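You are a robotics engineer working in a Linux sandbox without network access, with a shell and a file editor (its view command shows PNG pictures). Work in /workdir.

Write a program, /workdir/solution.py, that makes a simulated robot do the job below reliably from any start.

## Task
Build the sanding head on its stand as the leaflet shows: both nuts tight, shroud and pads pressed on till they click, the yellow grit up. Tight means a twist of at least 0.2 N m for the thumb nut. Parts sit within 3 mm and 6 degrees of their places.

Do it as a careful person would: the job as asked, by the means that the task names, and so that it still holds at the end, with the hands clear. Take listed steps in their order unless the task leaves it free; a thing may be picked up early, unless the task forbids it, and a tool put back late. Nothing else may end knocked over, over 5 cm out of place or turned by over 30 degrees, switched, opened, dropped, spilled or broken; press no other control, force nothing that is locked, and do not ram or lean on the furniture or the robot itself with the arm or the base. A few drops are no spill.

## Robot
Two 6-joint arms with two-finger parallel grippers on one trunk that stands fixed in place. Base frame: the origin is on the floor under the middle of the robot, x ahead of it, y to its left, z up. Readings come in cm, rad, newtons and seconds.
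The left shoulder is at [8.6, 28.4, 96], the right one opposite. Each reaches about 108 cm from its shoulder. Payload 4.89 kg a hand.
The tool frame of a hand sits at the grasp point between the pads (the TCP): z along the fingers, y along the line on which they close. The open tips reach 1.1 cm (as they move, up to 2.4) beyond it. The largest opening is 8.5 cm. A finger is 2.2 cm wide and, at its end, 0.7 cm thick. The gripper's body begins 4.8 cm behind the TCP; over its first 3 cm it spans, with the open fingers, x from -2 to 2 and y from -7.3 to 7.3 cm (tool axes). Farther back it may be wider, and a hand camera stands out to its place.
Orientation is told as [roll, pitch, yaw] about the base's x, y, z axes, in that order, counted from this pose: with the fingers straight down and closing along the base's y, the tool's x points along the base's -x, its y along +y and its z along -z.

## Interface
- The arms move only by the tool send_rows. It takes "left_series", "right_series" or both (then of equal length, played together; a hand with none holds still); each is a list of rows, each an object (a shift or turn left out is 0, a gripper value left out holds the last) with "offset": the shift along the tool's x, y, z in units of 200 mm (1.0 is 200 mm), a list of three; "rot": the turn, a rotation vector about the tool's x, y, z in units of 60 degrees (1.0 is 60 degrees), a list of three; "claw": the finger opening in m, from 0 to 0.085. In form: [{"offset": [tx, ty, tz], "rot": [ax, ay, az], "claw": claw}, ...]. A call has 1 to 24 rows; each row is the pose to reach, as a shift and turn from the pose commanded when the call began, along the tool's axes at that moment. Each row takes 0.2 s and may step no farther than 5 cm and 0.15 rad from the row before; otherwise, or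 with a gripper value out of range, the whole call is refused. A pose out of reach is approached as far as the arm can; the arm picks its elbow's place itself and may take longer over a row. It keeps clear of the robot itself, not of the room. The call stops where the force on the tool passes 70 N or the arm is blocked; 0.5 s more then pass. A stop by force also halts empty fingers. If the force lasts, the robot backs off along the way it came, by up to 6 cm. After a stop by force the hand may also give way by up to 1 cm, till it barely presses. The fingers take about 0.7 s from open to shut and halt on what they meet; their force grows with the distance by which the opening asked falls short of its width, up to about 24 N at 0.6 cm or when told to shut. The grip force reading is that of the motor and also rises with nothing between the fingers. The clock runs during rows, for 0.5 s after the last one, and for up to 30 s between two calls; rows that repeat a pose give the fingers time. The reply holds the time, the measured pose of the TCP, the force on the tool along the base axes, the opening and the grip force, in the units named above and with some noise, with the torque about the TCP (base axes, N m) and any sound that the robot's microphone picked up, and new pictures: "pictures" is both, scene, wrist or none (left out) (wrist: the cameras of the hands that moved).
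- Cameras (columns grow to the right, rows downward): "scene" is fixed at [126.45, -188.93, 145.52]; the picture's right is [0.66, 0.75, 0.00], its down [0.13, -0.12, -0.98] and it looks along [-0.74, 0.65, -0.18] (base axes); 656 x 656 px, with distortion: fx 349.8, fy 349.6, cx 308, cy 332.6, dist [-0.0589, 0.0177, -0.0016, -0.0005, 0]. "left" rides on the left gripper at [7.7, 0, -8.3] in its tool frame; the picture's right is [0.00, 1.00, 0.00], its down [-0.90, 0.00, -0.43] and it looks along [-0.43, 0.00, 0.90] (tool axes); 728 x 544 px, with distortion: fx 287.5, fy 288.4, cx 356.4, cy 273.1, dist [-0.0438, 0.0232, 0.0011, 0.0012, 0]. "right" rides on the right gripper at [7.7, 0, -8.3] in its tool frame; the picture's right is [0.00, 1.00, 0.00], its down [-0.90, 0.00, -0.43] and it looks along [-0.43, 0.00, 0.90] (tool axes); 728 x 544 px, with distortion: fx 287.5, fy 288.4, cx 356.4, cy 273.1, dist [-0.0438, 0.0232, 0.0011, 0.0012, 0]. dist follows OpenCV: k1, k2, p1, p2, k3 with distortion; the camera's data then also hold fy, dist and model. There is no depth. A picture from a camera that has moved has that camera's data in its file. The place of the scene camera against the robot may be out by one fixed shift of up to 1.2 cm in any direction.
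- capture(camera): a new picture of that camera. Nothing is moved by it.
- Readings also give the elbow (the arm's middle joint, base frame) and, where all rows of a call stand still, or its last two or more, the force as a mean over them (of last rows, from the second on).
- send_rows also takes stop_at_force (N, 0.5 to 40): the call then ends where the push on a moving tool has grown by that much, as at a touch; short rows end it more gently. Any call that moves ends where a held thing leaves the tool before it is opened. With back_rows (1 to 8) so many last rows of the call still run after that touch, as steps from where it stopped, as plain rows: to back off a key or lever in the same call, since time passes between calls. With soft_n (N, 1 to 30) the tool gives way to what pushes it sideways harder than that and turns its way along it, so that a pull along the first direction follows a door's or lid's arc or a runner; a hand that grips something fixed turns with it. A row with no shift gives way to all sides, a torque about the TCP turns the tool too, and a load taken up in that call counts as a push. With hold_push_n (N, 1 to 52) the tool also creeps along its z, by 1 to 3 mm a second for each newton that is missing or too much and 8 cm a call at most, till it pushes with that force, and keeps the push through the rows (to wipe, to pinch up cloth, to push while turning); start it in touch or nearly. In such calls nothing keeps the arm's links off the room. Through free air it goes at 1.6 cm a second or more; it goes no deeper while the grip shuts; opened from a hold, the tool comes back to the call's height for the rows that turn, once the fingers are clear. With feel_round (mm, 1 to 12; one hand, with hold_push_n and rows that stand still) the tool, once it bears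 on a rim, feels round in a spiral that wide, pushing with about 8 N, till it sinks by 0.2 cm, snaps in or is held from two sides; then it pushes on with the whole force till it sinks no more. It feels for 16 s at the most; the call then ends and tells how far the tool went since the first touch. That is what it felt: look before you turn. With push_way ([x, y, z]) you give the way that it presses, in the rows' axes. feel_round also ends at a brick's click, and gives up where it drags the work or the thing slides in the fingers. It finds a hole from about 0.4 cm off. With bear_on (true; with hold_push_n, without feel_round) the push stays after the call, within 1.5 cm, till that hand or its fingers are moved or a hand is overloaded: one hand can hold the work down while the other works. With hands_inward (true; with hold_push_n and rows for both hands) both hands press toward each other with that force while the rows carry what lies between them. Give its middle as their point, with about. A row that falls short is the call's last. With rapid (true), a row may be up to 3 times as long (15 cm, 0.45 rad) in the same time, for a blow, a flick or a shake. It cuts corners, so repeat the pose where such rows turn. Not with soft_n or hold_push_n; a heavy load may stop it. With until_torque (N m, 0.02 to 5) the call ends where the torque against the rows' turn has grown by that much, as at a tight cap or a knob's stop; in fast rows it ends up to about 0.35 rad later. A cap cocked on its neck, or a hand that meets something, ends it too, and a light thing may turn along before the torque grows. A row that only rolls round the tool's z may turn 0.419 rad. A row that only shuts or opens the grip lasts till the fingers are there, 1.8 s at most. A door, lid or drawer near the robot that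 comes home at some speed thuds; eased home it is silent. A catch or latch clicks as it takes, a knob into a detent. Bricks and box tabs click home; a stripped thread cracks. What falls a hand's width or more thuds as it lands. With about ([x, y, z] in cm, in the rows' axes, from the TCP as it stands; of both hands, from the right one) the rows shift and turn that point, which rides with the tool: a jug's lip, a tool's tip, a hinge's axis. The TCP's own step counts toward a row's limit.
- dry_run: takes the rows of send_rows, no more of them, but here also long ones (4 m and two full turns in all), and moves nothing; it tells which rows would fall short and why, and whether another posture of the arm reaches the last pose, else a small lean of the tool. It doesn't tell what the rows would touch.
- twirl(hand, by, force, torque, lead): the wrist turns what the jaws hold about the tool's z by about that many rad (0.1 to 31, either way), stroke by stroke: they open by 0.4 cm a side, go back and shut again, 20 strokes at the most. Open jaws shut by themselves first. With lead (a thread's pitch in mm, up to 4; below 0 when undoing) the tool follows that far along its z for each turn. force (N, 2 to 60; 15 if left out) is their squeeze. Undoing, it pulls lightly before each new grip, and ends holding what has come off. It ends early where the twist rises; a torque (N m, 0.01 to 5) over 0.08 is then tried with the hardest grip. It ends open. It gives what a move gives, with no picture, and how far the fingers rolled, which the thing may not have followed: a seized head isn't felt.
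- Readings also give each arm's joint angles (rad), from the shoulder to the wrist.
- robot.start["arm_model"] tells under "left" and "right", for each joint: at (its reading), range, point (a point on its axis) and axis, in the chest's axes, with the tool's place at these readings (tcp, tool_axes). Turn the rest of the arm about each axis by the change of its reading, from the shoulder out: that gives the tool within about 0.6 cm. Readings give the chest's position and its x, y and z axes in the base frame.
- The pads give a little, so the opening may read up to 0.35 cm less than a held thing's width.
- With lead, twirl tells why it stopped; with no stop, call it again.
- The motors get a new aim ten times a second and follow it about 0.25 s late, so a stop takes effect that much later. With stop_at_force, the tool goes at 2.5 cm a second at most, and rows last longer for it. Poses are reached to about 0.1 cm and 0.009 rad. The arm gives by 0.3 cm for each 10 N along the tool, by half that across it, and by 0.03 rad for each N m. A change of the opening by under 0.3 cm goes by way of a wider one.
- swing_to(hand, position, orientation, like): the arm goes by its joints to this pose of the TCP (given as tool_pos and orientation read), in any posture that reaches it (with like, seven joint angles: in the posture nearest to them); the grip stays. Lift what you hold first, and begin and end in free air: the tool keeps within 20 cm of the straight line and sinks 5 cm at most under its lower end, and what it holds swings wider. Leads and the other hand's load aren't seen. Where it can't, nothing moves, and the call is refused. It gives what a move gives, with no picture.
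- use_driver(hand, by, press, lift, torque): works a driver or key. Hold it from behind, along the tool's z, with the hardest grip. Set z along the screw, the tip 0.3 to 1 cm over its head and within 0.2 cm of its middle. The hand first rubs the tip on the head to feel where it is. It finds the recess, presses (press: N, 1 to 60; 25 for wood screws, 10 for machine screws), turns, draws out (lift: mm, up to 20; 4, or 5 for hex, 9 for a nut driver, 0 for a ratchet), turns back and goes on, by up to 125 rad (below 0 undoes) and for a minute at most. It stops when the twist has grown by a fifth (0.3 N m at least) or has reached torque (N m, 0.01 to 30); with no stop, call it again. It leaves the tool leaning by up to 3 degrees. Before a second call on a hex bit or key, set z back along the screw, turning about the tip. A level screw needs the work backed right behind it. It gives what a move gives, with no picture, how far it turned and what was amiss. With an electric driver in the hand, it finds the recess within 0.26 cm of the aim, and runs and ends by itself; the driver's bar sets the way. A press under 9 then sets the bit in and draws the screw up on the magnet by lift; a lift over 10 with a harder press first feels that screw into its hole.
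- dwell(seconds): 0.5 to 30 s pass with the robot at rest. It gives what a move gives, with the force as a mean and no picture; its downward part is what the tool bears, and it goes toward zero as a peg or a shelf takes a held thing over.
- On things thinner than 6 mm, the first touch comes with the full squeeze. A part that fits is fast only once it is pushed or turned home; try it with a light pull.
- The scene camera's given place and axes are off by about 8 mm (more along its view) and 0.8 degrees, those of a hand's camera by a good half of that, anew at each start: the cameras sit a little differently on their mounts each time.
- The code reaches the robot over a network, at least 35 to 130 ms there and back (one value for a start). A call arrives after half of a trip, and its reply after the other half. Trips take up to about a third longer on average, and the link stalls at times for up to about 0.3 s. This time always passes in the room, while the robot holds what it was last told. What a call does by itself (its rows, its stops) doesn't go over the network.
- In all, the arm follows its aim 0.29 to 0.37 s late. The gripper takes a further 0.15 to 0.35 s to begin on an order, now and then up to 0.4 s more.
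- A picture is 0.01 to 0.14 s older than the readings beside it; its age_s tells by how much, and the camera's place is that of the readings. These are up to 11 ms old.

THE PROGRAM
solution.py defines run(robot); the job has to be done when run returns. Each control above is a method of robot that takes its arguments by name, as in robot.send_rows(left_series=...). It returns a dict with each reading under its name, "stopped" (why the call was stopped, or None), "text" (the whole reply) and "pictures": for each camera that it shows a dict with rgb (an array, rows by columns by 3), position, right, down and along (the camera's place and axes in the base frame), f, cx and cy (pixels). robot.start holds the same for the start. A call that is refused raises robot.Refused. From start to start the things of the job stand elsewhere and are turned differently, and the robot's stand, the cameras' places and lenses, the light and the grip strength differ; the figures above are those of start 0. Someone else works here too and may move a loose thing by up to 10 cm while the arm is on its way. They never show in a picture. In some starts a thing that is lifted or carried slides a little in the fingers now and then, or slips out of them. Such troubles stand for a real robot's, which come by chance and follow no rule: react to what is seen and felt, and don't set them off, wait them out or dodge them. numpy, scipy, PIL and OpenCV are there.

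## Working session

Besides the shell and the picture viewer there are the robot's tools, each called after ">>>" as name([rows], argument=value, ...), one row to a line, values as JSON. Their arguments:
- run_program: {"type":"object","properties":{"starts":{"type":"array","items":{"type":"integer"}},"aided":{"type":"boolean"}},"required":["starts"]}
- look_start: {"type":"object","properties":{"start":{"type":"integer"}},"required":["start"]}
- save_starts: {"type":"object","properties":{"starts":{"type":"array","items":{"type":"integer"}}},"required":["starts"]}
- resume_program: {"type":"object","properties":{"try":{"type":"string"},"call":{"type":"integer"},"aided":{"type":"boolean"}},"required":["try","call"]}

Start 0 reads:
clock: 0.0
left_tool_pos: [58.29, 38.2, 106.64]
left_orientation: [0.0, 0.0, 0.0]
left_force: [0.0, 0.6, -0.2]
left_wrist_torque: [0.0, -0.01, -0.01]
left_finger_gap: 8.52
left_gripper_force: 0.0
left_joint angles: [-0.187, 0.052, 0.0, 1.714, 1.766, 1.571, -0.187]
left_elbow: [8.36, 41.77, 138.56]
right_tool_pos: [63.14, -24.86, 102.98]
right_orientation: [0.0, 0.0, 0.0]
right_force: [0.6, -0.6, -0.7]
right_wrist_torque: [0.0, -0.03, -0.01]
right_finger_gap: 8.53
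right_gripper_force: 0.1
right_joint angles: [0.065, 0.243, 0.0, 1.587, 1.831, 1.571, 0.065]
right_elbow: [16.43, -40.56, 137.42]
chest position: [0.0, -0.01, 96.0]
chest axes: [[1.0, 0.0, 0.0], [0.0, 1.0, 0.0], [0.0, 0.0, 1.0]]
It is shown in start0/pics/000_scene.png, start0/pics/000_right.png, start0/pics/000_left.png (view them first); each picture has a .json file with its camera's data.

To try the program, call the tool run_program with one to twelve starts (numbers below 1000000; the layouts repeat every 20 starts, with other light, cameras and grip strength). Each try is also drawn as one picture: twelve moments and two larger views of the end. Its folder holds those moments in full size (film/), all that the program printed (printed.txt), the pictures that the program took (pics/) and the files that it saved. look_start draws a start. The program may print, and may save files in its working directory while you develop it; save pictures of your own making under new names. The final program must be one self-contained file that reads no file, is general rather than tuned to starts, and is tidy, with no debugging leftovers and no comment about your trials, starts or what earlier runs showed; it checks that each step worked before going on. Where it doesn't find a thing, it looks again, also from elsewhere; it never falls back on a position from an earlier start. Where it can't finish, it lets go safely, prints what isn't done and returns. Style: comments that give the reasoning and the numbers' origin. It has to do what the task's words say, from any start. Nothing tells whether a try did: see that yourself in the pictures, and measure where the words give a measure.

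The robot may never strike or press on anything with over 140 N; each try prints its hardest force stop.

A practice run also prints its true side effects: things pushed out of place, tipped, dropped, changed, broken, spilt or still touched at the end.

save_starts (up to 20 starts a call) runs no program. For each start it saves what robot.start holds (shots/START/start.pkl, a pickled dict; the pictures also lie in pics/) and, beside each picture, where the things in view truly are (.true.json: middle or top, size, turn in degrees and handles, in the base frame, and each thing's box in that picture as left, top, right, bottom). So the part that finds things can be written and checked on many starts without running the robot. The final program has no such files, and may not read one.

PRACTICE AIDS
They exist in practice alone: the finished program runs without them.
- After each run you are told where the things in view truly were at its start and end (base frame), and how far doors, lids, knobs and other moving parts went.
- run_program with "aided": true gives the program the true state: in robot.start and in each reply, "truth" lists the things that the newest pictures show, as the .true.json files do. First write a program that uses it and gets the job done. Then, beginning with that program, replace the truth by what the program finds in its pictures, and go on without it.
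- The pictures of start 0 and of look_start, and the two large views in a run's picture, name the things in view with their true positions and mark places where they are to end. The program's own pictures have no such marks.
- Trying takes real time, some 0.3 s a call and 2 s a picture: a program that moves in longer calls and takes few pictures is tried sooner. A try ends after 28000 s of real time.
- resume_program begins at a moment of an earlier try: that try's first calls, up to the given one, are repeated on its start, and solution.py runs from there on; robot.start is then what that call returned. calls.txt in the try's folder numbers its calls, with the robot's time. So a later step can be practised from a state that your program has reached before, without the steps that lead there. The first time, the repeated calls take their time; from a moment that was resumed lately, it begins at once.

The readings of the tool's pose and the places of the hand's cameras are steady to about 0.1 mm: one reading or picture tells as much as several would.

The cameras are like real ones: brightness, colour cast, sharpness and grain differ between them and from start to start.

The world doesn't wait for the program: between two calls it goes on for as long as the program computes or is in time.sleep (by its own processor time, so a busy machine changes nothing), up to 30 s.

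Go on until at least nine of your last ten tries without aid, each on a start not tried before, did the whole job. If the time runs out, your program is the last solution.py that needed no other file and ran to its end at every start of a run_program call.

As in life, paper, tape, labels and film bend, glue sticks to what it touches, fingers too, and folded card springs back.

```bash
cd /workdir; ls -laR . | head -50; cat start0/pics/*.json; nproc; free -g; python3 -c "import numpy, scipy, cv2, PIL; print(numpy.__version__, scipy.__version__, cv2.__version__, PIL.__version__)"; pip list 2>/dev/null
```

```text
.:
total 16
drwxr-xr-x  4 agent agent 4096 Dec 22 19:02 .
drwxr-xr-x 22 root  root  4096 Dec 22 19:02 ..
drwxr-xr-x  2 agent agent 4096 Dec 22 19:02 pics
drwxr-xr-x  3 agent agent 4096 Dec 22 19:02 start0

./pics:
total 8
drwxr-xr-x 2 agent agent 4096 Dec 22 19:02 .
drwxr-xr-x 4 agent agent 4096 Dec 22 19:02 ..

./start0:
total 12
drwxr-xr-x 3 agent agent 4096 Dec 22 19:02 .
drwxr-xr-x 4 agent agent 4096 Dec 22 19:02 ..
drwxr-xr-x 2 agent agent 4096 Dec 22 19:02 pics

./start0/pics:
total 1572
drwxr-xr-x 2 agent agent   4096 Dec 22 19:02 .
drwxr-xr-x 3 agent agent   4096 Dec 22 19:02 ..
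-rw-r--r-- 1 agent agent    265 Jan  1  1970 000_left.json
-rw-r--r-- 1 agent agent 540642 Jan  1  1970 000_left.png
-rw-r--r-- 1 agent agent    270 Jan  1  1970 000_right.json
-rw-r--r-- 1 agent agent 484379 Jan  1  1970 000_right.png
-rw-r--r-- 1 agent agent    276 Jan  1  1970 000_scene.json
-rw-r--r-- 1 agent agent 560514 Jan  1  1970 000_scene.png
{"position": [50.52, 38.2, 114.96], "right": [0.0003, 1.0, 0.0013], "down": [0.9028, -0.0008, 0.43], "along": [0.43, 0.001, -0.9028], "f": 287.5, "cx": 356.4, "cy": 273.1, "fy": 288.4, "dist": [-0.0438, 0.0232, 0.0011, 0.0012, 0], "model": "radial", "age_s": 0.096}{"position": [55.4, -24.91, 111.27], "right": [0.0005, 1.0, 0.0012], "down": [0.9028, -0.001, 0.4301], "along": [0.4301, 0.0008, -0.9028], "f": 287.5, "cx": 356.4, "cy": 273.1, "fy": 288.4, "dist": [-0.0438, 0.0232, 0.0011, 0.0012, 0], "model": "radial", "age_s": 0.108}{"position": [126.45, -188.93, 145.52], "right": [0.6581, 0.753, 0.0], "down": [0.1327, -0.116, -0.9843], "along": [-0.7412, 0.6478, -0.1762], "f": 349.8, "cx": 308.0, "cy": 332.6, "fy": 349.6, "dist": [-0.0589, 0.0177, -0.0016, -0.0005, 0], "model": "radial", "age_s": 0.113}2
               total        used        free      shared  buff/cache   available
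Mem:               3           0           3           0           0           3
Swap:              0           0           0
2.3.5 1.16.1 4.12.0 12.3.0
```

View /workdir/start0/pics/000_scene.png

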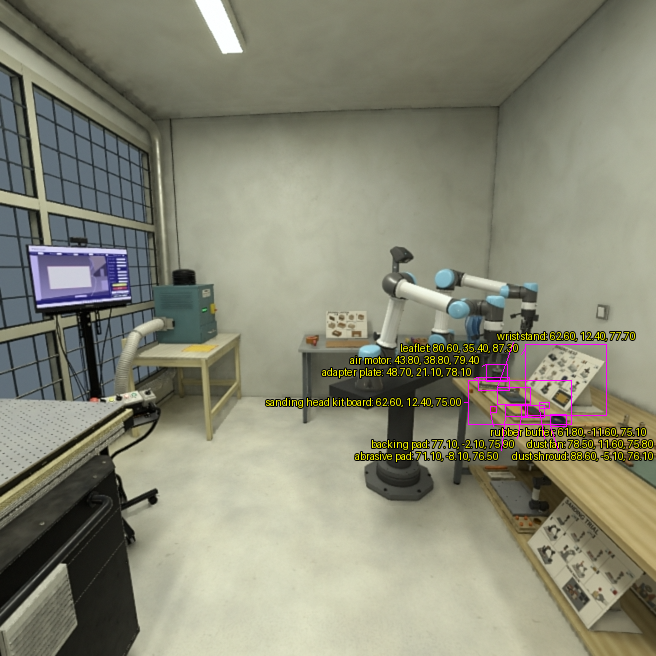

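View /workdir/start0/pics/000_right.png

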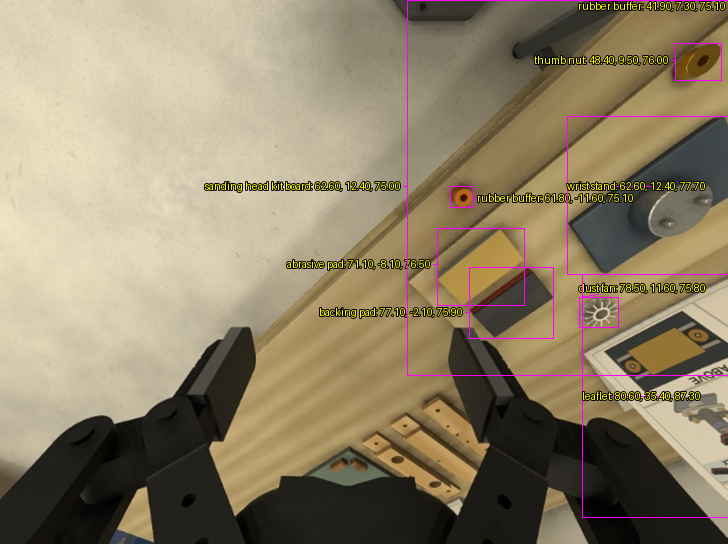

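View /workdir/start0/pics/000_left.png

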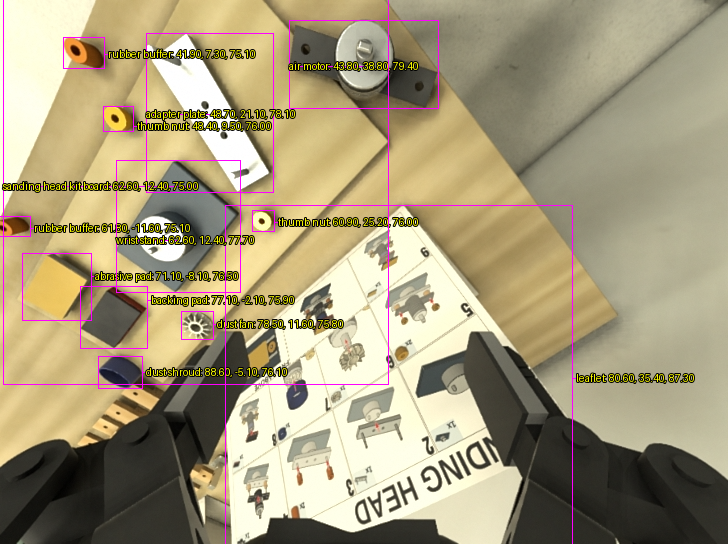

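>>> save_starts(starts=[0,1,2,3,4,5,6,7,8,9,10,11,12,13,14,15,16,17,18,19])

```text
shots/0: start.pkl, pics/000_scene.true.json, pics/000_right.true.json, pics/000_left.true.json
shots/1: start.pkl, pics/000_scene.true.json, pics/000_right.true.json, pics/000_left.true.json
shots/2: start.pkl, pics/000_scene.true.json, pics/000_right.true.json, pics/000_left.true.json
shots/3: start.pkl, pics/000_scene.true.json, pics/000_right.true.json, pics/000_left.true.json
shots/4: start.pkl, pics/000_scene.true.json, pics/000_right.true.json, pics/000_left.true.json
shots/5: start.pkl, pics/000_scene.true.json, pics/000_right.true.json, pics/000_left.true.json
shots/6: start.pkl, pics/000_scene.true.json, pics/000_right.true.json, pics/000_left.true.json
shots/7: start.pkl, pics/000_scene.true.json, pics/000_right.true.json, pics/000_left.true.json
shots/8: start.pkl, pics/000_scene.true.json, pics/000_right.true.json, pics/000_left.true.json
shots/9: start.pkl, pics/000_scene.true.json, pics/000_right.true.json, pics/000_left.true.json
shots/10: start.pkl, pics/000_scene.true.json, pics/000_right.true.json, pics/000_left.true.json
shots/11: start.pkl, pics/000_scene.true.json, pics/000_right.true.json, pics/000_left.true.json
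shots/12: start.pkl, pics/000_scene.true.json, pics/000_right.true.json, pics/000_left.true.json
shots/13: start.pkl, pics/000_scene.true.json, pics/000_right.true.json, pics/000_left.true.json
shots/14: start.pkl, pics/000_scene.true.json, pics/000_right.true.json, pics/000_left.true.json
shots/15: start.pkl, pics/000_scene.true.json, pics/000_right.true.json, pics/000_left.true.json
shots/16: start.pkl, pics/000_scene.true.json, pics/000_right.true.json, pics/000_left.true.json
shots/17: start.pkl, pics/000_scene.true.json, pics/000_right.true.json, pics/000_left.true.json
shots/18: start.pkl, pics/000_scene.true.json, pics/000_right.true.json, pics/000_left.true.json
shots/19: start.pkl, pics/000_scene.true.json, pics/000_right.true.json, pics/000_left.true.json
```

```bash
cd /workdir; ls -la shots/0 shots/0/pics; cat shots/0/pics/000_left.true.json; echo; python3 -c "
import pickle
s=pickle.load(open('shots/0/start.pkl','rb'))
for k,v in s.items():
    if k=='pictures':
        for c,p in v.items(): print(c,{a:(b if a!='rgb' else b.shape) for a,b in p.items()})
    else: print(k,repr(v))
"
```

```text
shots/0:
total 3600
drwxr-xr-x  3 agent agent    4096 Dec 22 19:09 .
drwxr-xr-x 22 agent agent    4096 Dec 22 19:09 ..
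drwxr-xr-x  2 agent agent    4096 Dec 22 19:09 pics
-rw-r--r--  1 agent agent 3672178 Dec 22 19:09 start.pkl

shots/0/pics:
total 1600
drwxr-xr-x 2 agent agent   4096 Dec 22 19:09 .
drwxr-xr-x 3 agent agent   4096 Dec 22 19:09 ..
-rw-r--r-- 1 agent agent    265 Jan  1  1970 000_left.json
-rw-r--r-- 1 agent agent 541407 Jan  1  1970 000_left.png
-rw-r--r-- 1 agent agent   2136 Jan  1  1970 000_left.true.json
-rw-r--r-- 1 agent agent    270 Jan  1  1970 000_right.json
-rw-r--r-- 1 agent agent 492259 Jan  1  1970 000_right.png
-rw-r--r-- 1 agent agent   2027 Jan  1  1970 000_right.true.json
-rw-r--r-- 1 agent agent    276 Jan  1  1970 000_scene.json
-rw-r--r-- 1 agent agent 563232 Jan  1  1970 000_scene.png
-rw-r--r-- 1 agent agent   2062 Jan  1  1970 000_scene.true.json
{"time_s": 0.0, "things": [{"name": "adapter plate", "centre": [48.7, 21.1, 78.1], "size": [16.0, 5.0, 5.8], "yaw": 26.0, "tilt": 0, "foot_top_z": [75.2, 81.0], "box": [146, 33, 273, 192]}, {"name": "air motor", "centre": [43.8, 38.8, 79.4], "size": [16.0, 5.8, 10.8], "yaw": 74.0, "tilt": 0, "foot_top_z": [74.0, 84.8], "box": [289, 20, 438, 108]}, {"name": "rubber buffer", "centre": [61.8, -11.6, 75.1], "size": [2.2, 2.1, 2.2], "yaw": 118.0, "tilt": 0, "foot_top_z": [74.0, 76.2], "box": [-7, 216, 30, 236]}, {"name": "rubber buffer", "centre": [41.9, 7.3, 75.1], "size": [2.2, 2.1, 2.2], "yaw": -92.0, "tilt": 0, "foot_top_z": [74.0, 76.2], "box": [63, 37, 104, 68]}, {"name": "dust fan", "centre": [78.5, 11.6, 75.8], "size": [4.6, 4.4, 1.3], "yaw": -11.0, "tilt": 0, "foot_top_z": [75.2, 76.5], "box": [181, 311, 213, 339]}, {"name": "thumb nut", "centre": [60.9, 25.2, 76.0], "size": [2.6, 2.5, 1.6], "yaw": -64.0, "tilt": 0, "foot_top_z": [75.2, 76.8], "box": [252, 210, 274, 231]}, {"name": "thumb nut", "centre":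 [48.4, 9.5, 76.0], "size": [2.6, 2.5, 1.6], "yaw": -73.0, "tilt": 0, "foot_top_z": [75.2, 76.8], "box": [103, 106, 133, 131]}, {"name": "dust shroud", "centre": [88.6, -5.1, 76.1], "size": [6.0, 6.0, 2.6], "yaw": 139.0, "tilt": 16, "foot_top_z": [73.9, 78.2], "box": [98, 356, 142, 388]}, {"name": "backing pad", "centre": [77.1, -2.1, 75.9], "size": [10.0, 5.8, 1.5], "yaw": -45.0, "tilt": 0, "foot_top_z": [75.2, 76.7], "box": [80, 286, 147, 348]}, {"name": "abrasive pad", "centre": [71.1, -8.1, 76.5], "size": [10.0, 5.8, 1.0], "yaw": -45.0, "tilt": 0, "foot_top_z": [76.0, 77.0], "box": [22, 253, 91, 320]}, {"name": "leaflet", "centre": [80.6, 35.4, 87.3], "size": [42.0, 19.3, 26.5], "yaw": -47.0, "tilt": 0, "foot_top_z": [74.0, 100.5], "box": [225, 205, 572, 552]}, {"name": "wrist stand", "centre": [62.6, 12.4, 77.7], "size": [17.0, 10.0, 5.0], "yaw": -45.0, "tilt": 0, "foot_top_z": [75.2, 80.2], "box": [116, 160, 240, 292]}, {"name": "sanding head kit board", "centre": [62.6, 12.4, 75.0], "size": [58.0, 26.0, 2.0], "yaw": -45.0, "tilt": 0, "foot_top_z": [74.0, 76.0], "box": [3, -14, 388, 384]}]}
stopped None
text 'clock: 0.0\nleft_tool_pos: [58.29, 38.2, 106.64]\nleft_orientation: [0.0, 0.0, 0.0]\nleft_force: [0.0, 0.6, -0.2]\nleft_wrist_torque: [0.0, -0.01, -0.01]\nleft_finger_gap: 8.52\nleft_gripper_force: 0.0\nleft_joint angles: [-0.187, 0.052, 0.0, 1.714, 1.766, 1.571, -0.187]\nleft_elbow: [8.36, 41.77, 138.56]\nright_tool_pos: [63.14, -24.86, 102.98]\nright_orientation: [0.0, 0.0, 0.0]\nright_force: [0.6, -0.6, -0.7]\nright_wrist_torque: [0.0, -0.03, -0.01]\nright_finger_gap: 8.53\nright_gripper_force: 0.1\nright_joint angles: [0.065, 0.243, 0.0, 1.587, 1.831, 1.571, 0.065]\nright_elbow: [16.43, -40.56, 137.42]\nchest position: [0.0, -0.01, 96.0]\nchest axes: [[1.0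, 0.0, 0.0], [0.0, 1.0, 0.0], [0.0, 0.0, 1.0]]'
clock 0.0
left_tool_pos [58.29, 38.2, 106.64]
left_orientation [0.0, 0.0, 0.0]
left_force [0.0, 0.6, -0.2]
left_wrist_torque [0.0, -0.01, -0.01]
left_finger_gap 8.52
left_gripper_force 0.0
left_joint angles [-0.187, 0.052, 0.0, 1.714, 1.766, 1.571, -0.187]
left_elbow [8.36, 41.77, 138.56]
right_tool_pos [63.14, -24.86, 102.98]
right_orientation [0.0, 0.0, 0.0]
right_force [0.6, -0.6, -0.7]
right_wrist_torque [0.0, -0.03, -0.01]
right_finger_gap 8.53
right_gripper_force 0.1
right_joint angles [0.065, 0.243, 0.0, 1.587, 1.831, 1.571, 0.065]
right_elbow [16.43, -40.56, 137.42]
chest position [0.0, -0.01, 96.0]
chest axes [[1.0, 0.0, 0.0], [0.0, 1.0, 0.0], [0.0, 0.0, 1.0]]
scene {'position': array([ 126.45, -188.93,  145.52]), 'right': array([0.6581, 0.753 , 0.    ]), 'down': array([ 0.1327, -0.116 , -0.9843]), 'along': array([-0.7412,  0.6478, -0.1762]), 'f': 349.8, 'cx': 308.0, 'cy': 332.6, 'fy': 349.6, 'dist': array([-0.0589,  0.0177, -0.0016, -0.0005,  0.    ]), 'model': 'radial', 'age_s': 0.113, 'rgb': (656, 656, 3)}
right {'position': array([ 55.4 , -24.91, 111.27]), 'right': array([5.0e-04, 1.0e+00, 1.2e-03]), 'down': array([ 0.9028, -0.001 ,  0.4301]), 'along': array([ 4.301e-01,  8.000e-04, -9.028e-01]), 'f': 287.5, 'cx': 356.4, 'cy': 273.1, 'fy': 288.4, 'dist': array([-0.0438,  0.0232,  0.0011,  0.0012,  0.    ]), 'model': 'radial', 'age_s': 0.108, 'rgb': (544, 728, 3)}
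left {'position': array([ 50.52,  38.2 , 114.96]), 'right': array([3.0e-04, 1.0e+00, 1.3e-03]), 'down': array([ 9.028e-01, -8.000e-04,  4.300e-01]), 'along': array([ 0.43  ,  0.001 , -0.9028]), 'f': 287.5, 'cx': 356.4, 'cy': 273.1, 'fy': 288.4, 'dist': array([-0.0438,  0.0232,  0.0011,  0.0012,  0.    ]), 'model': 'radial', 'age_s': 0.096, 'rgb': (544, 728, 3)}
arm_model {'left': {'at': [-0.18605, 0.05253, 0.0, 1.71339, 1.76592, 1.5708, -0.18605], 'range': [[-2.96706, 2.96706], [-1.65806, 1.95477], [0.0, 0.0], [0.03491, 2.86234], [-1.15192, 4.76475], [-2.96706, 2.96706], [-3.05433, 3.05433]], 'point': [[6.0, 42.0, 0.0], [8.55, 28.44, 0.0], [8.55, 28.44, 0.0], [8.32, 41.72, 42.44], [46.11, 48.84, 34.84], [48.46, 36.36, 34.84], [58.29, 38.2, 24.84]], 'axis': [[0.0, 0.0, -1.0], [-0.1849, 0.9828, 0.0], [0.0, 0.0, 0.0], [-0.1849, 0.9828, 0.0], [0.1849, -0.9828, 0.0], [0.9828, 0.1849, 0.0], [0.0, 0.0, 1.0]], 'slides': [False, False, False, False, False, False, False], 'tcp': [58.29, 38.2, 10.64], 'tool_axes': [[-1.0, 0.0, 0.0], [0.0, 1.0, 0.0], [0.0, 0.0, -1.0]]}, 'right': {'at': [0.06475, 0.24295, 0.0, 1.5872, 1.83033, 1.5708, 0.06475], 'range': [[-2.96706, 2.96706], [-1.65806, 1.95477], [0.0, 0.0], [0.03491, 2.86234], [-1.15192, 4.76475], [-2.96706, 2.96706], [-3.05433, 3.05433]], 'point': [[6.0, -42.0, 0.0], [5.11, -28.23, 0.0], [5.11, -28.23, 0.0], [16.16, -40.64, 41.25], [53.97, -38.19, 31.2], [53.15, -25.51, 31.2], [63.13, -24.87, 21.2]], 'axis': [[0.0, 0.0, 1.0], [-0.0647, 0.9979, 0.0], [0.0, 0.0, 0.0], [-0.0647, 0.9979, 0.0], [0.0647, -0.9979, 0.0], [-0.9979, -0.0647, -0.0001], [0.0, 0.0001, -1.0]], 'slides': [False, False, False, False, False, False, False], 'tcp': [63.13, -24.86, 6.99], 'tool_axes': [[-1.0, 0.0, 0.0], [0.0, 1.0, 0.0001], [0.0, 0.0001, -1.0]]}}
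```

```bash
cd /workdir; cat > truth_tab.py <<'E'
import json,sys,pickle,numpy as np
for s in range(20):
    T={}
    for c in ('scene','left','right'):
        for t in json.load(open(f'shots/{s}/pics/000_{c}.true.json'))['things']:
            T[(t['name'],tuple(t['centre']))]=t
    st=pickle.load(open(f'shots/{s}/start.pkl','rb'))
    print('start',s,st['left_tool_pos'],st['right_tool_pos'],st['chest position'],st['left_orientation'],st['right_orientation'])
    b=[t for t in T.values() if t['name']=='wrist stand'][0]
    a=np.radians(b['yaw']);R=np.array([[np.cos(a),np.sin(a)],[-np.sin(a),np.cos(a)]])
    for k,t in sorted(T.items()):
        l=R@(np.array(t['centre'][:2])-b['centre'][:2])
        if s<6 : print('   %-24s'%t['name'],t['centre'],t['size'],t['yaw'],t['tilt'],t['foot_top_z'],'loc',l.round(1),(t['yaw']-b['yaw']+180)%360-180)
E
python3 truth_tab.py
python3 -c "
from PIL import Image
for c in ('left','right'):
  W=Image.new('RGB',(5*400,4*300))
  for s in range(20):
    W.paste(Image.open(f'shots/{s}/pics/000_{c}.png').resize((400,300)),((s%5)*400,(s//5)*300))
  W.save(f'pics/all_{c}.png')
"
```

```text
start 0 [58.29, 38.2, 106.64] [63.14, -24.86, 102.98] [0.0, -0.01, 96.0] [0.0, 0.0, 0.0] [0.0, 0.0, 0.0]
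   abrasive pad             [71.1, -8.1, 76.5] [10.0, 5.8, 1.0] -45.0 0 [76.0, 77.0] loc [20.5 -8.5] 0.0
   adapter plate            [48.7, 21.1, 78.1] [16.0, 5.0, 5.8] 26.0 0 [75.2, 81.0] loc [-16.   -3.7] 71.0
   air motor                [43.8, 38.8, 79.4] [16.0, 5.8, 10.8] 74.0 0 [74.0, 84.8] loc [-32.    5.4] 119.0
   backing pad              [77.1, -2.1, 75.9] [10.0, 5.8, 1.5] -45.0 0 [75.2, 76.7] loc [20.5 -0. ] 0.0
   dust fan                 [78.5, 11.6, 75.8] [4.6, 4.4, 1.3] -11.0 0 [75.2, 76.5] loc [11.8 10.7] 34.0
   dust shroud              [88.6, -5.1, 76.1] [6.0, 6.0, 2.6] 139.0 16 [73.9, 78.2] loc [30.8  6. ] -176.0
   leaflet                  [80.6, 35.4, 87.3] [42.0, 19.3, 26.5] -47.0 0 [74.0, 100.5] loc [-3.5 29. ] -2.0
   rubber buffer            [41.9, 7.3, 75.1] [2.2, 2.1, 2.2] -92.0 0 [74.0, 76.2] loc [-11.  -18.2] -47.0
   rubber buffer            [61.8, -11.6, 75.1] [2.2, 2.1, 2.2] 118.0 0 [74.0, 76.2] loc [ 16.4 -17.5] 163.0
   sanding head kit board   [62.6, 12.4, 75.0] [58.0, 26.0, 2.0] -45.0 0 [74.0, 76.0] loc [0. 0.] 0.0
   thumb nut                [48.4, 9.5, 76.0] [2.6, 2.5, 1.6] -73.0 0 [75.2, 76.8] loc [ -8.  -12.1] -28.0
   thumb nut                [60.9, 25.2, 76.0] [2.6, 2.5, 1.6] -64.0 0 [75.2, 76.8] loc [-10.3   7.8] -19.0
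   wrist stand              [62.6, 12.4, 77.7] [17.0, 10.0, 5.0] -45.0 0 [75.2, 80.2] loc [0. 0.] 0.0
start 1 [54.46, 13.25, 106.24] [68.61, -35.51, 105.18] [0.01, 0.0, 95.99] [0.0, 0.0, 0.0] [0.0, 0.0, 0.0]
   abrasive pad             [85.2, -22.3, 76.5] [10.0, 5.8, 1.0] -45.0 0 [76.0, 77.0] loc [20.5 -8.5] 0.0
   adapter plate            [75.0, 14.9, 78.1] [16.0, 5.0, 5.8] -39.0 0 [75.2, 81.0] loc [-13.   10.6] 6.0
   air motor                [46.7, 20.7, 76.9] [16.0, 5.8, 10.8] 45.0 90 [72.9, 80.8] loc [-37.1  -5.3] 90.0
   backing pad              [91.2, -16.3, 75.9] [10.0, 5.8, 1.5] -45.0 0 [75.2, 76.7] loc [20.5 -0. ] 0.0
   dust fan                 [62.6, -13.9, 74.6] [4.6, 4.4, 1.3] 101.0 0 [74.0, 75.3] loc [ -1.4 -18.5] 146.0
   dust shroud              [105.7, -5.4, 75.3] [6.0, 6.0, 2.6] -5.0 0 [74.0, 76.6] loc [23.1 18. ] 40.0
   leaflet                  [92.4, 20.5, 87.3] [42.0, 19.3, 26.5] -46.0 0 [74.0, 100.5] loc [-4.7 26.9] -1.0
   rubber buffer            [76.6, -14.9, 76.3] [2.2, 2.1, 2.2] -97.0 0 [75.2, 77.4] loc [ 9.2 -9.3] -52.0
   rubber buffer            [85.9, 2.0, 76.3] [2.2, 2.1, 2.2] 65.0 0 [75.2, 77.4] loc [3.8 9.2] 110.0
   sanding head kit board   [76.7, -1.8, 75.0] [58.0, 26.0, 2.0] -45.0 0 [74.0, 76.0] loc [0. 0.] 0.0
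   thumb nut                [56.3, -6.9, 74.8] [2.6, 2.5, 1.6] -180.0 0 [74.0, 75.6] loc [-10.8 -18. ] -135.0
   thumb nut                [74.2, -25.5, 74.8] [2.6, 2.5, 1.6] 35.0 0 [74.0, 75.6] loc [ 15.  -18.5] 80.0
   wrist stand              [76.7, -1.8, 77.7] [17.0, 10.0, 5.0] -45.0 0 [75.2, 80.2] loc [0. 0.] 0.0
start 2 [54.26, 14.03, 110.38] [54.34, -30.03, 110.42] [-0.0, 0.01, 96.0] [0.0, 0.0, 0.0] [0.0, 0.0, 0.0]
   abrasive pad             [74.6, -25.8, 76.5] [10.0, 5.8, 1.0] -45.0 0 [76.0, 77.0] loc [20.5 -8.5] 0.0
   adapter plate            [50.4, 8.4, 78.1] [16.0, 5.0, 5.8] 30.0 0 [75.2, 81.0] loc [-20.8  -1.4] 75.0
   air motor                [39.5, 13.7, 79.9] [16.0, 5.8, 10.8] 53.0 15 [73.7, 86.2] loc [-32.2  -5.4] 98.0
   backing pad              [75.1, 1.7, 75.9] [10.0, 5.8, 1.5] -49.0 0 [75.2, 76.7] loc [ 1.4 11.3] -4.0
   dust fan                 [59.1, -22.6, 74.6] [4.6, 4.4, 1.3] 150.0 0 [74.0, 75.3] loc [  7.3 -17.2] -165.0
   dust shroud              [85.1, -17.8, 76.5] [6.0, 6.0, 2.6] 156.0 0 [75.2, 77.8] loc [22.3  4.6] -159.0
   leaflet                  [79.8, 20.2, 87.3] [42.0, 19.3, 26.5] -42.0 0 [74.0, 100.5] loc [-8.3 27.7] 3.0
   rubber buffer            [43.4, -4.2, 75.1] [2.2, 2.1, 2.2] -175.0 0 [74.0, 76.2] loc [-16.8 -15.3] -130.0
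   rubber buffer            [50.1, 18.6, 76.3] [2.2, 2.1, 2.2] 149.0 0 [75.2, 77.4] loc [-28.2   5.6] -166.0
   sanding head kit board   [66.1, -5.3, 75.0] [58.0, 26.0, 2.0] -45.0 0 [74.0, 76.0] loc [0. 0.] 0.0
   thumb nut                [66.3, -29.8, 74.8] [2.6, 2.5, 1.6] 75.0 0 [74.0, 75.6] loc [ 17.5 -17.2] 120.0
   thumb nut                [79.6, -9.9, 76.0] [2.6, 2.5, 1.6] 120.0 0 [75.2, 76.8] loc [12.8  6.3] 165.0
   wrist stand              [66.1, -5.3, 77.7] [17.0, 10.0, 5.0] -45.0 0 [75.2, 80.2] loc [0. 0.] 0.0
start 3 [55.63, 24.41, 105.07] [68.37, -27.07, 101.3] [-0.01, -0.0, 96.0] [0.0, 0.0, 0.0] [0.0, 0.0, 0.0]
   abrasive pad             [81.7, -18.7, 76.5] [10.0, 5.8, 1.0] -45.0 0 [76.0, 77.0] loc [20.5 -8.5] 0.0
   adapter plate            [67.7, 15.6, 78.1] [16.0, 5.0, 5.8] -134.0 0 [75.2, 81.0] loc [-13.6   5.9] -89.0
   air motor                [58.8, 22.5, 80.6] [16.0, 5.8, 10.8] 30.0 0 [75.2, 86.0] loc [-24.8   4.5] 75.0
   backing pad              [89.4, -14.6, 75.9] [10.0, 5.8, 1.5] 136.0 0 [75.2, 76.7] loc [23.1 -0.1] -179.0
   dust fan                 [86.7, -2.8, 75.8] [4.6, 4.4, 1.3] -134.0 0 [75.2, 76.5] loc [12.8  6.3] -89.0
   dust shroud              [104.5, -6.2, 75.3] [6.0, 6.0, 2.6] 133.0 0 [74.0, 76.6] loc [27.8 16.5] 178.0
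   leaflet                  [85.2, 29.4, 87.3] [42.0, 19.3, 26.5] -42.0 0 [74.0, 100.5] loc [-11.  28.] 3.0
   rubber buffer            [48.7, 4.8, 75.0] [2.2, 2.1, 2.2] 140.0 90 [73.6, 76.5] loc [-19.4 -15.2] -175.0
   rubber buffer            [89.1, -25.6, 75.1] [2.2, 2.1, 2.2] -176.0 0 [74.0, 76.2] loc [30.6 -8.1] -131.0
   sanding head kit board   [73.2, 1.8, 75.0] [58.0, 26.0, 2.0] -45.0 0 [74.0, 76.0] loc [0. 0.] 0.0
   thumb nut                [57.1, 9.1, 76.0] [2.6, 2.5, 1.6] -83.0 0 [75.2, 76.8] loc [-16.5  -6.2] -38.0
   thumb nut                [68.3, -7.5, 76.0] [2.6, 2.5, 1.6] -102.0 0 [75.2, 76.8] loc [  3.1 -10. ] -57.0
   wrist stand              [73.2, 1.8, 77.7] [17.0, 10.0, 5.0] -45.0 0 [75.2, 80.2] loc [0. 0.] 0.0
start 4 [52.74, 18.93, 102.14] [64.12, -27.7, 109.95] [-0.01, 0.02, 96.0] [0.0, 0.0, 0.0] [0.0, 0.0, 0.0]
   abrasive pad             [74.6, -18.7, 76.5] [10.0, 5.8, 1.0] -45.0 0 [76.0, 77.0] loc [20.5 -8.5] 0.0
   adapter plate            [50.2, -1.7, 78.0] [16.0, 5.0, 5.8] -63.0 14 [74.0, 82.0] loc [ -8.8 -13.7] -18.0
   air motor                [49.3, 18.6, 80.6] [16.0, 5.8, 10.8] 45.0 0 [75.2, 86.0] loc [-23.8   0. ] 90.0
   backing pad              [90.0, -18.6, 75.6] [10.0, 5.8, 1.5] -65.0 9 [74.0, 77.2] loc [31.3  2.5] -20.0
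   dust fan                 [75.3, 8.8, 75.8] [4.6, 4.4, 1.3] 73.0 0 [75.2, 76.5] loc [ 1.6 11.5] 118.0
   dust shroud              [94.6, -8.7, 76.1] [6.0, 6.0, 2.6] 157.0 18 [73.6, 78.6] loc [27.6 12.7] -158.0
   leaflet                  [86.9, 24.6, 87.3] [42.0, 19.3, 26.5] -44.0 0 [74.0, 100.5] loc [-1.4 30.8] 1.0
   rubber buffer            [66.5, 19.3, 76.3] [2.2, 2.1, 2.2] 75.0 0 [75.2, 77.4] loc [-12.1  12.7] 120.0
   rubber buffer            [68.1, 10.3, 76.3] [2.2, 2.1, 2.2] -47.0 0 [75.2, 77.4] loc [-4.6  7.4] -2.0
   sanding head kit board   [66.1, 1.8, 75.0] [58.0, 26.0, 2.0] -45.0 0 [74.0, 76.0] loc [0. 0.] 0.0
   thumb nut                [43.5, 22.3, 74.8] [2.6, 2.5, 1.6] -156.0 0 [74.0, 75.6] loc [-30.5  -1.5] -111.0
   thumb nut                [60.0, -14.1, 74.8] [2.6, 2.5, 1.6] -77.0 0 [74.0, 75.6] loc [  6.9 -15.6] -32.0
   wrist stand              [66.1, 1.8, 77.7] [17.0, 10.0, 5.0] -45.0 0 [75.2, 80.2] loc [0. 0.] 0.0
start 5 [53.09, 43.56, 100.83] [60.88, -7.88, 104.34] [-0.01, 0.02, 96.02] [0.0, 0.0, 0.0] [0.0, 0.0, 0.0]
   abrasive pad             [74.6, -4.6, 76.5] [10.0, 5.8, 1.0] -45.0 0 [76.0, 77.0] loc [20.5 -8.5] 0.0
   adapter plate            [59.3, 32.2, 78.1] [16.0, 5.0, 5.8] 46.0 0 [75.2, 81.0] loc [-16.3   6.7] 91.0
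   air motor                [41.6, 37.5, 79.9] [16.0, 5.8, 10.8] -91.0 14 [72.8, 87.0] loc [-32.6  -2.1] -46.0
   backing pad              [84.8, -3.3, 75.9] [10.0, 5.8, 1.5] 143.0 0 [75.2, 76.7] loc [26.8 -0.4] -172.0
   dust fan                 [80.6, 16.8, 75.8] [4.6, 4.4, 1.3] 61.0 0 [75.2, 76.5] loc [ 9.6 10.9] 106.0
   dust shroud              [91.2, 4.2, 76.5] [6.0, 6.0, 2.6] -150.0 0 [75.2, 77.8] loc [26.   9.5] -105.0
   leaflet                  [81.2, 41.0, 87.3] [42.0, 19.3, 26.5] -41.0 0 [74.0, 100.5] loc [-7.1 28.4] 4.0
   rubber buffer            [44.1, 21.1, 76.3] [2.2, 2.1, 2.2] -86.0 0 [75.2, 77.4] loc [-19.2 -11.9] -41.0
   rubber buffer            [73.5, 26.8, 76.3] [2.2, 2.1, 2.2] 51.0 0 [75.2, 77.4] loc [-2.5 12.9] 96.0
   sanding head kit board   [66.1, 15.9, 75.0] [58.0, 26.0, 2.0] -45.0 0 [74.0, 76.0] loc [0. 0.] 0.0
   thumb nut                [50.0, 5.6, 74.8] [2.6, 2.5, 1.6] -170.0 0 [74.0, 75.6] loc [ -4.1 -18.7] -125.0
   thumb nut                [67.6, 32.1, 76.0] [2.6, 2.5, 1.6] 4.0 0 [75.2, 76.8] loc [-10.4  12.5] 49.0
   wrist stand              [66.1, 15.9, 77.7] [17.0, 10.0, 5.0] -45.0 0 [75.2, 80.2] loc [0. 0.] 0.0
start 6 [51.21, 33.07, 109.59] [54.21, -14.25, 109.36] [-0.01, 0.0, 96.0] [0.0, 0.0, 0.0] [0.0, 0.0, 0.0]
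start 7 [54.76, 11.98, 101.64] [57.56, -39.79, 108.35] [-0.01, -0.01, 96.01] [0.0, 0.0, 0.0] [0.0, 0.0, 0.0]
start 8 [59.27, 17.56, 107.0] [65.43, -37.31, 103.75] [-0.02, 0.01, 95.99] [0.0, -0.002, 0.0] [0.0, -0.002, 0.0]
start 9 [57.6, 23.72, 106.58] [59.24, -22.11, 109.24] [0.0, -0.01, 96.0] [0.0, 0.0, 0.0] [0.0, 0.0, 0.0]
start 10 [67.64, 38.21, 104.65] [63.17, -19.06, 107.71] [-0.02, 0.01, 95.99] [0.0, 0.0, 0.0] [0.0, 0.0, 0.0]
start 11 [72.5, 32.96, 100.15] [63.63, -20.73, 105.98] [0.01, -0.01, 96.0] [0.0, 0.0, 0.0] [0.0, 0.0, 0.0]
start 12 [56.44, 39.28, 108.3] [54.72, -12.16, 109.72] [0.0, 0.01, 96.01] [0.0, 0.0, 0.0] [0.0, 0.0, 0.0]
start 13 [64.11, 21.82, 105.11] [68.59, -32.25, 104.32] [-0.02, 0.01, 95.98] [0.0, 0.0, 0.0] [0.0, 0.0, 0.0]
start 14 [55.17, 9.94, 106.0] [60.49, -36.8, 101.29] [0.0, -0.0, 96.01] [0.0, 0.0, 0.0] [0.0, 0.0, 0.0]
start 15 [66.79, 35.92, 105.58] [57.27, -25.34, 100.15] [-0.01, -0.0, 95.99] [0.0, 0.0, 0.0] [0.0, 0.0, 0.0]
start 16 [60.81, 22.42, 99.96] [68.59, -25.98, 103.64] [-0.01, 0.01, 96.0] [0.0, 0.0, 0.0] [0.0, 0.0, 0.0]
start 17 [59.86, 14.3, 105.17] [61.45, -44.66, 104.93] [-0.01, 0.0, 95.99] [0.0, -0.001, 0.0] [0.0, 0.0, 0.0]
start 18 [70.61, 27.33, 101.98] [61.81, -34.9, 101.28] [-0.02, -0.0, 96.0] [0.0, 0.0, 0.0] [0.0, 0.0, 0.0]
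start 19 [53.74, 15.96, 110.41] [66.66, -44.38, 108.93] [-0.01, 0.01, 95.99] [0.0, 0.0, 0.002] [0.0, 0.0, 0.0]
```

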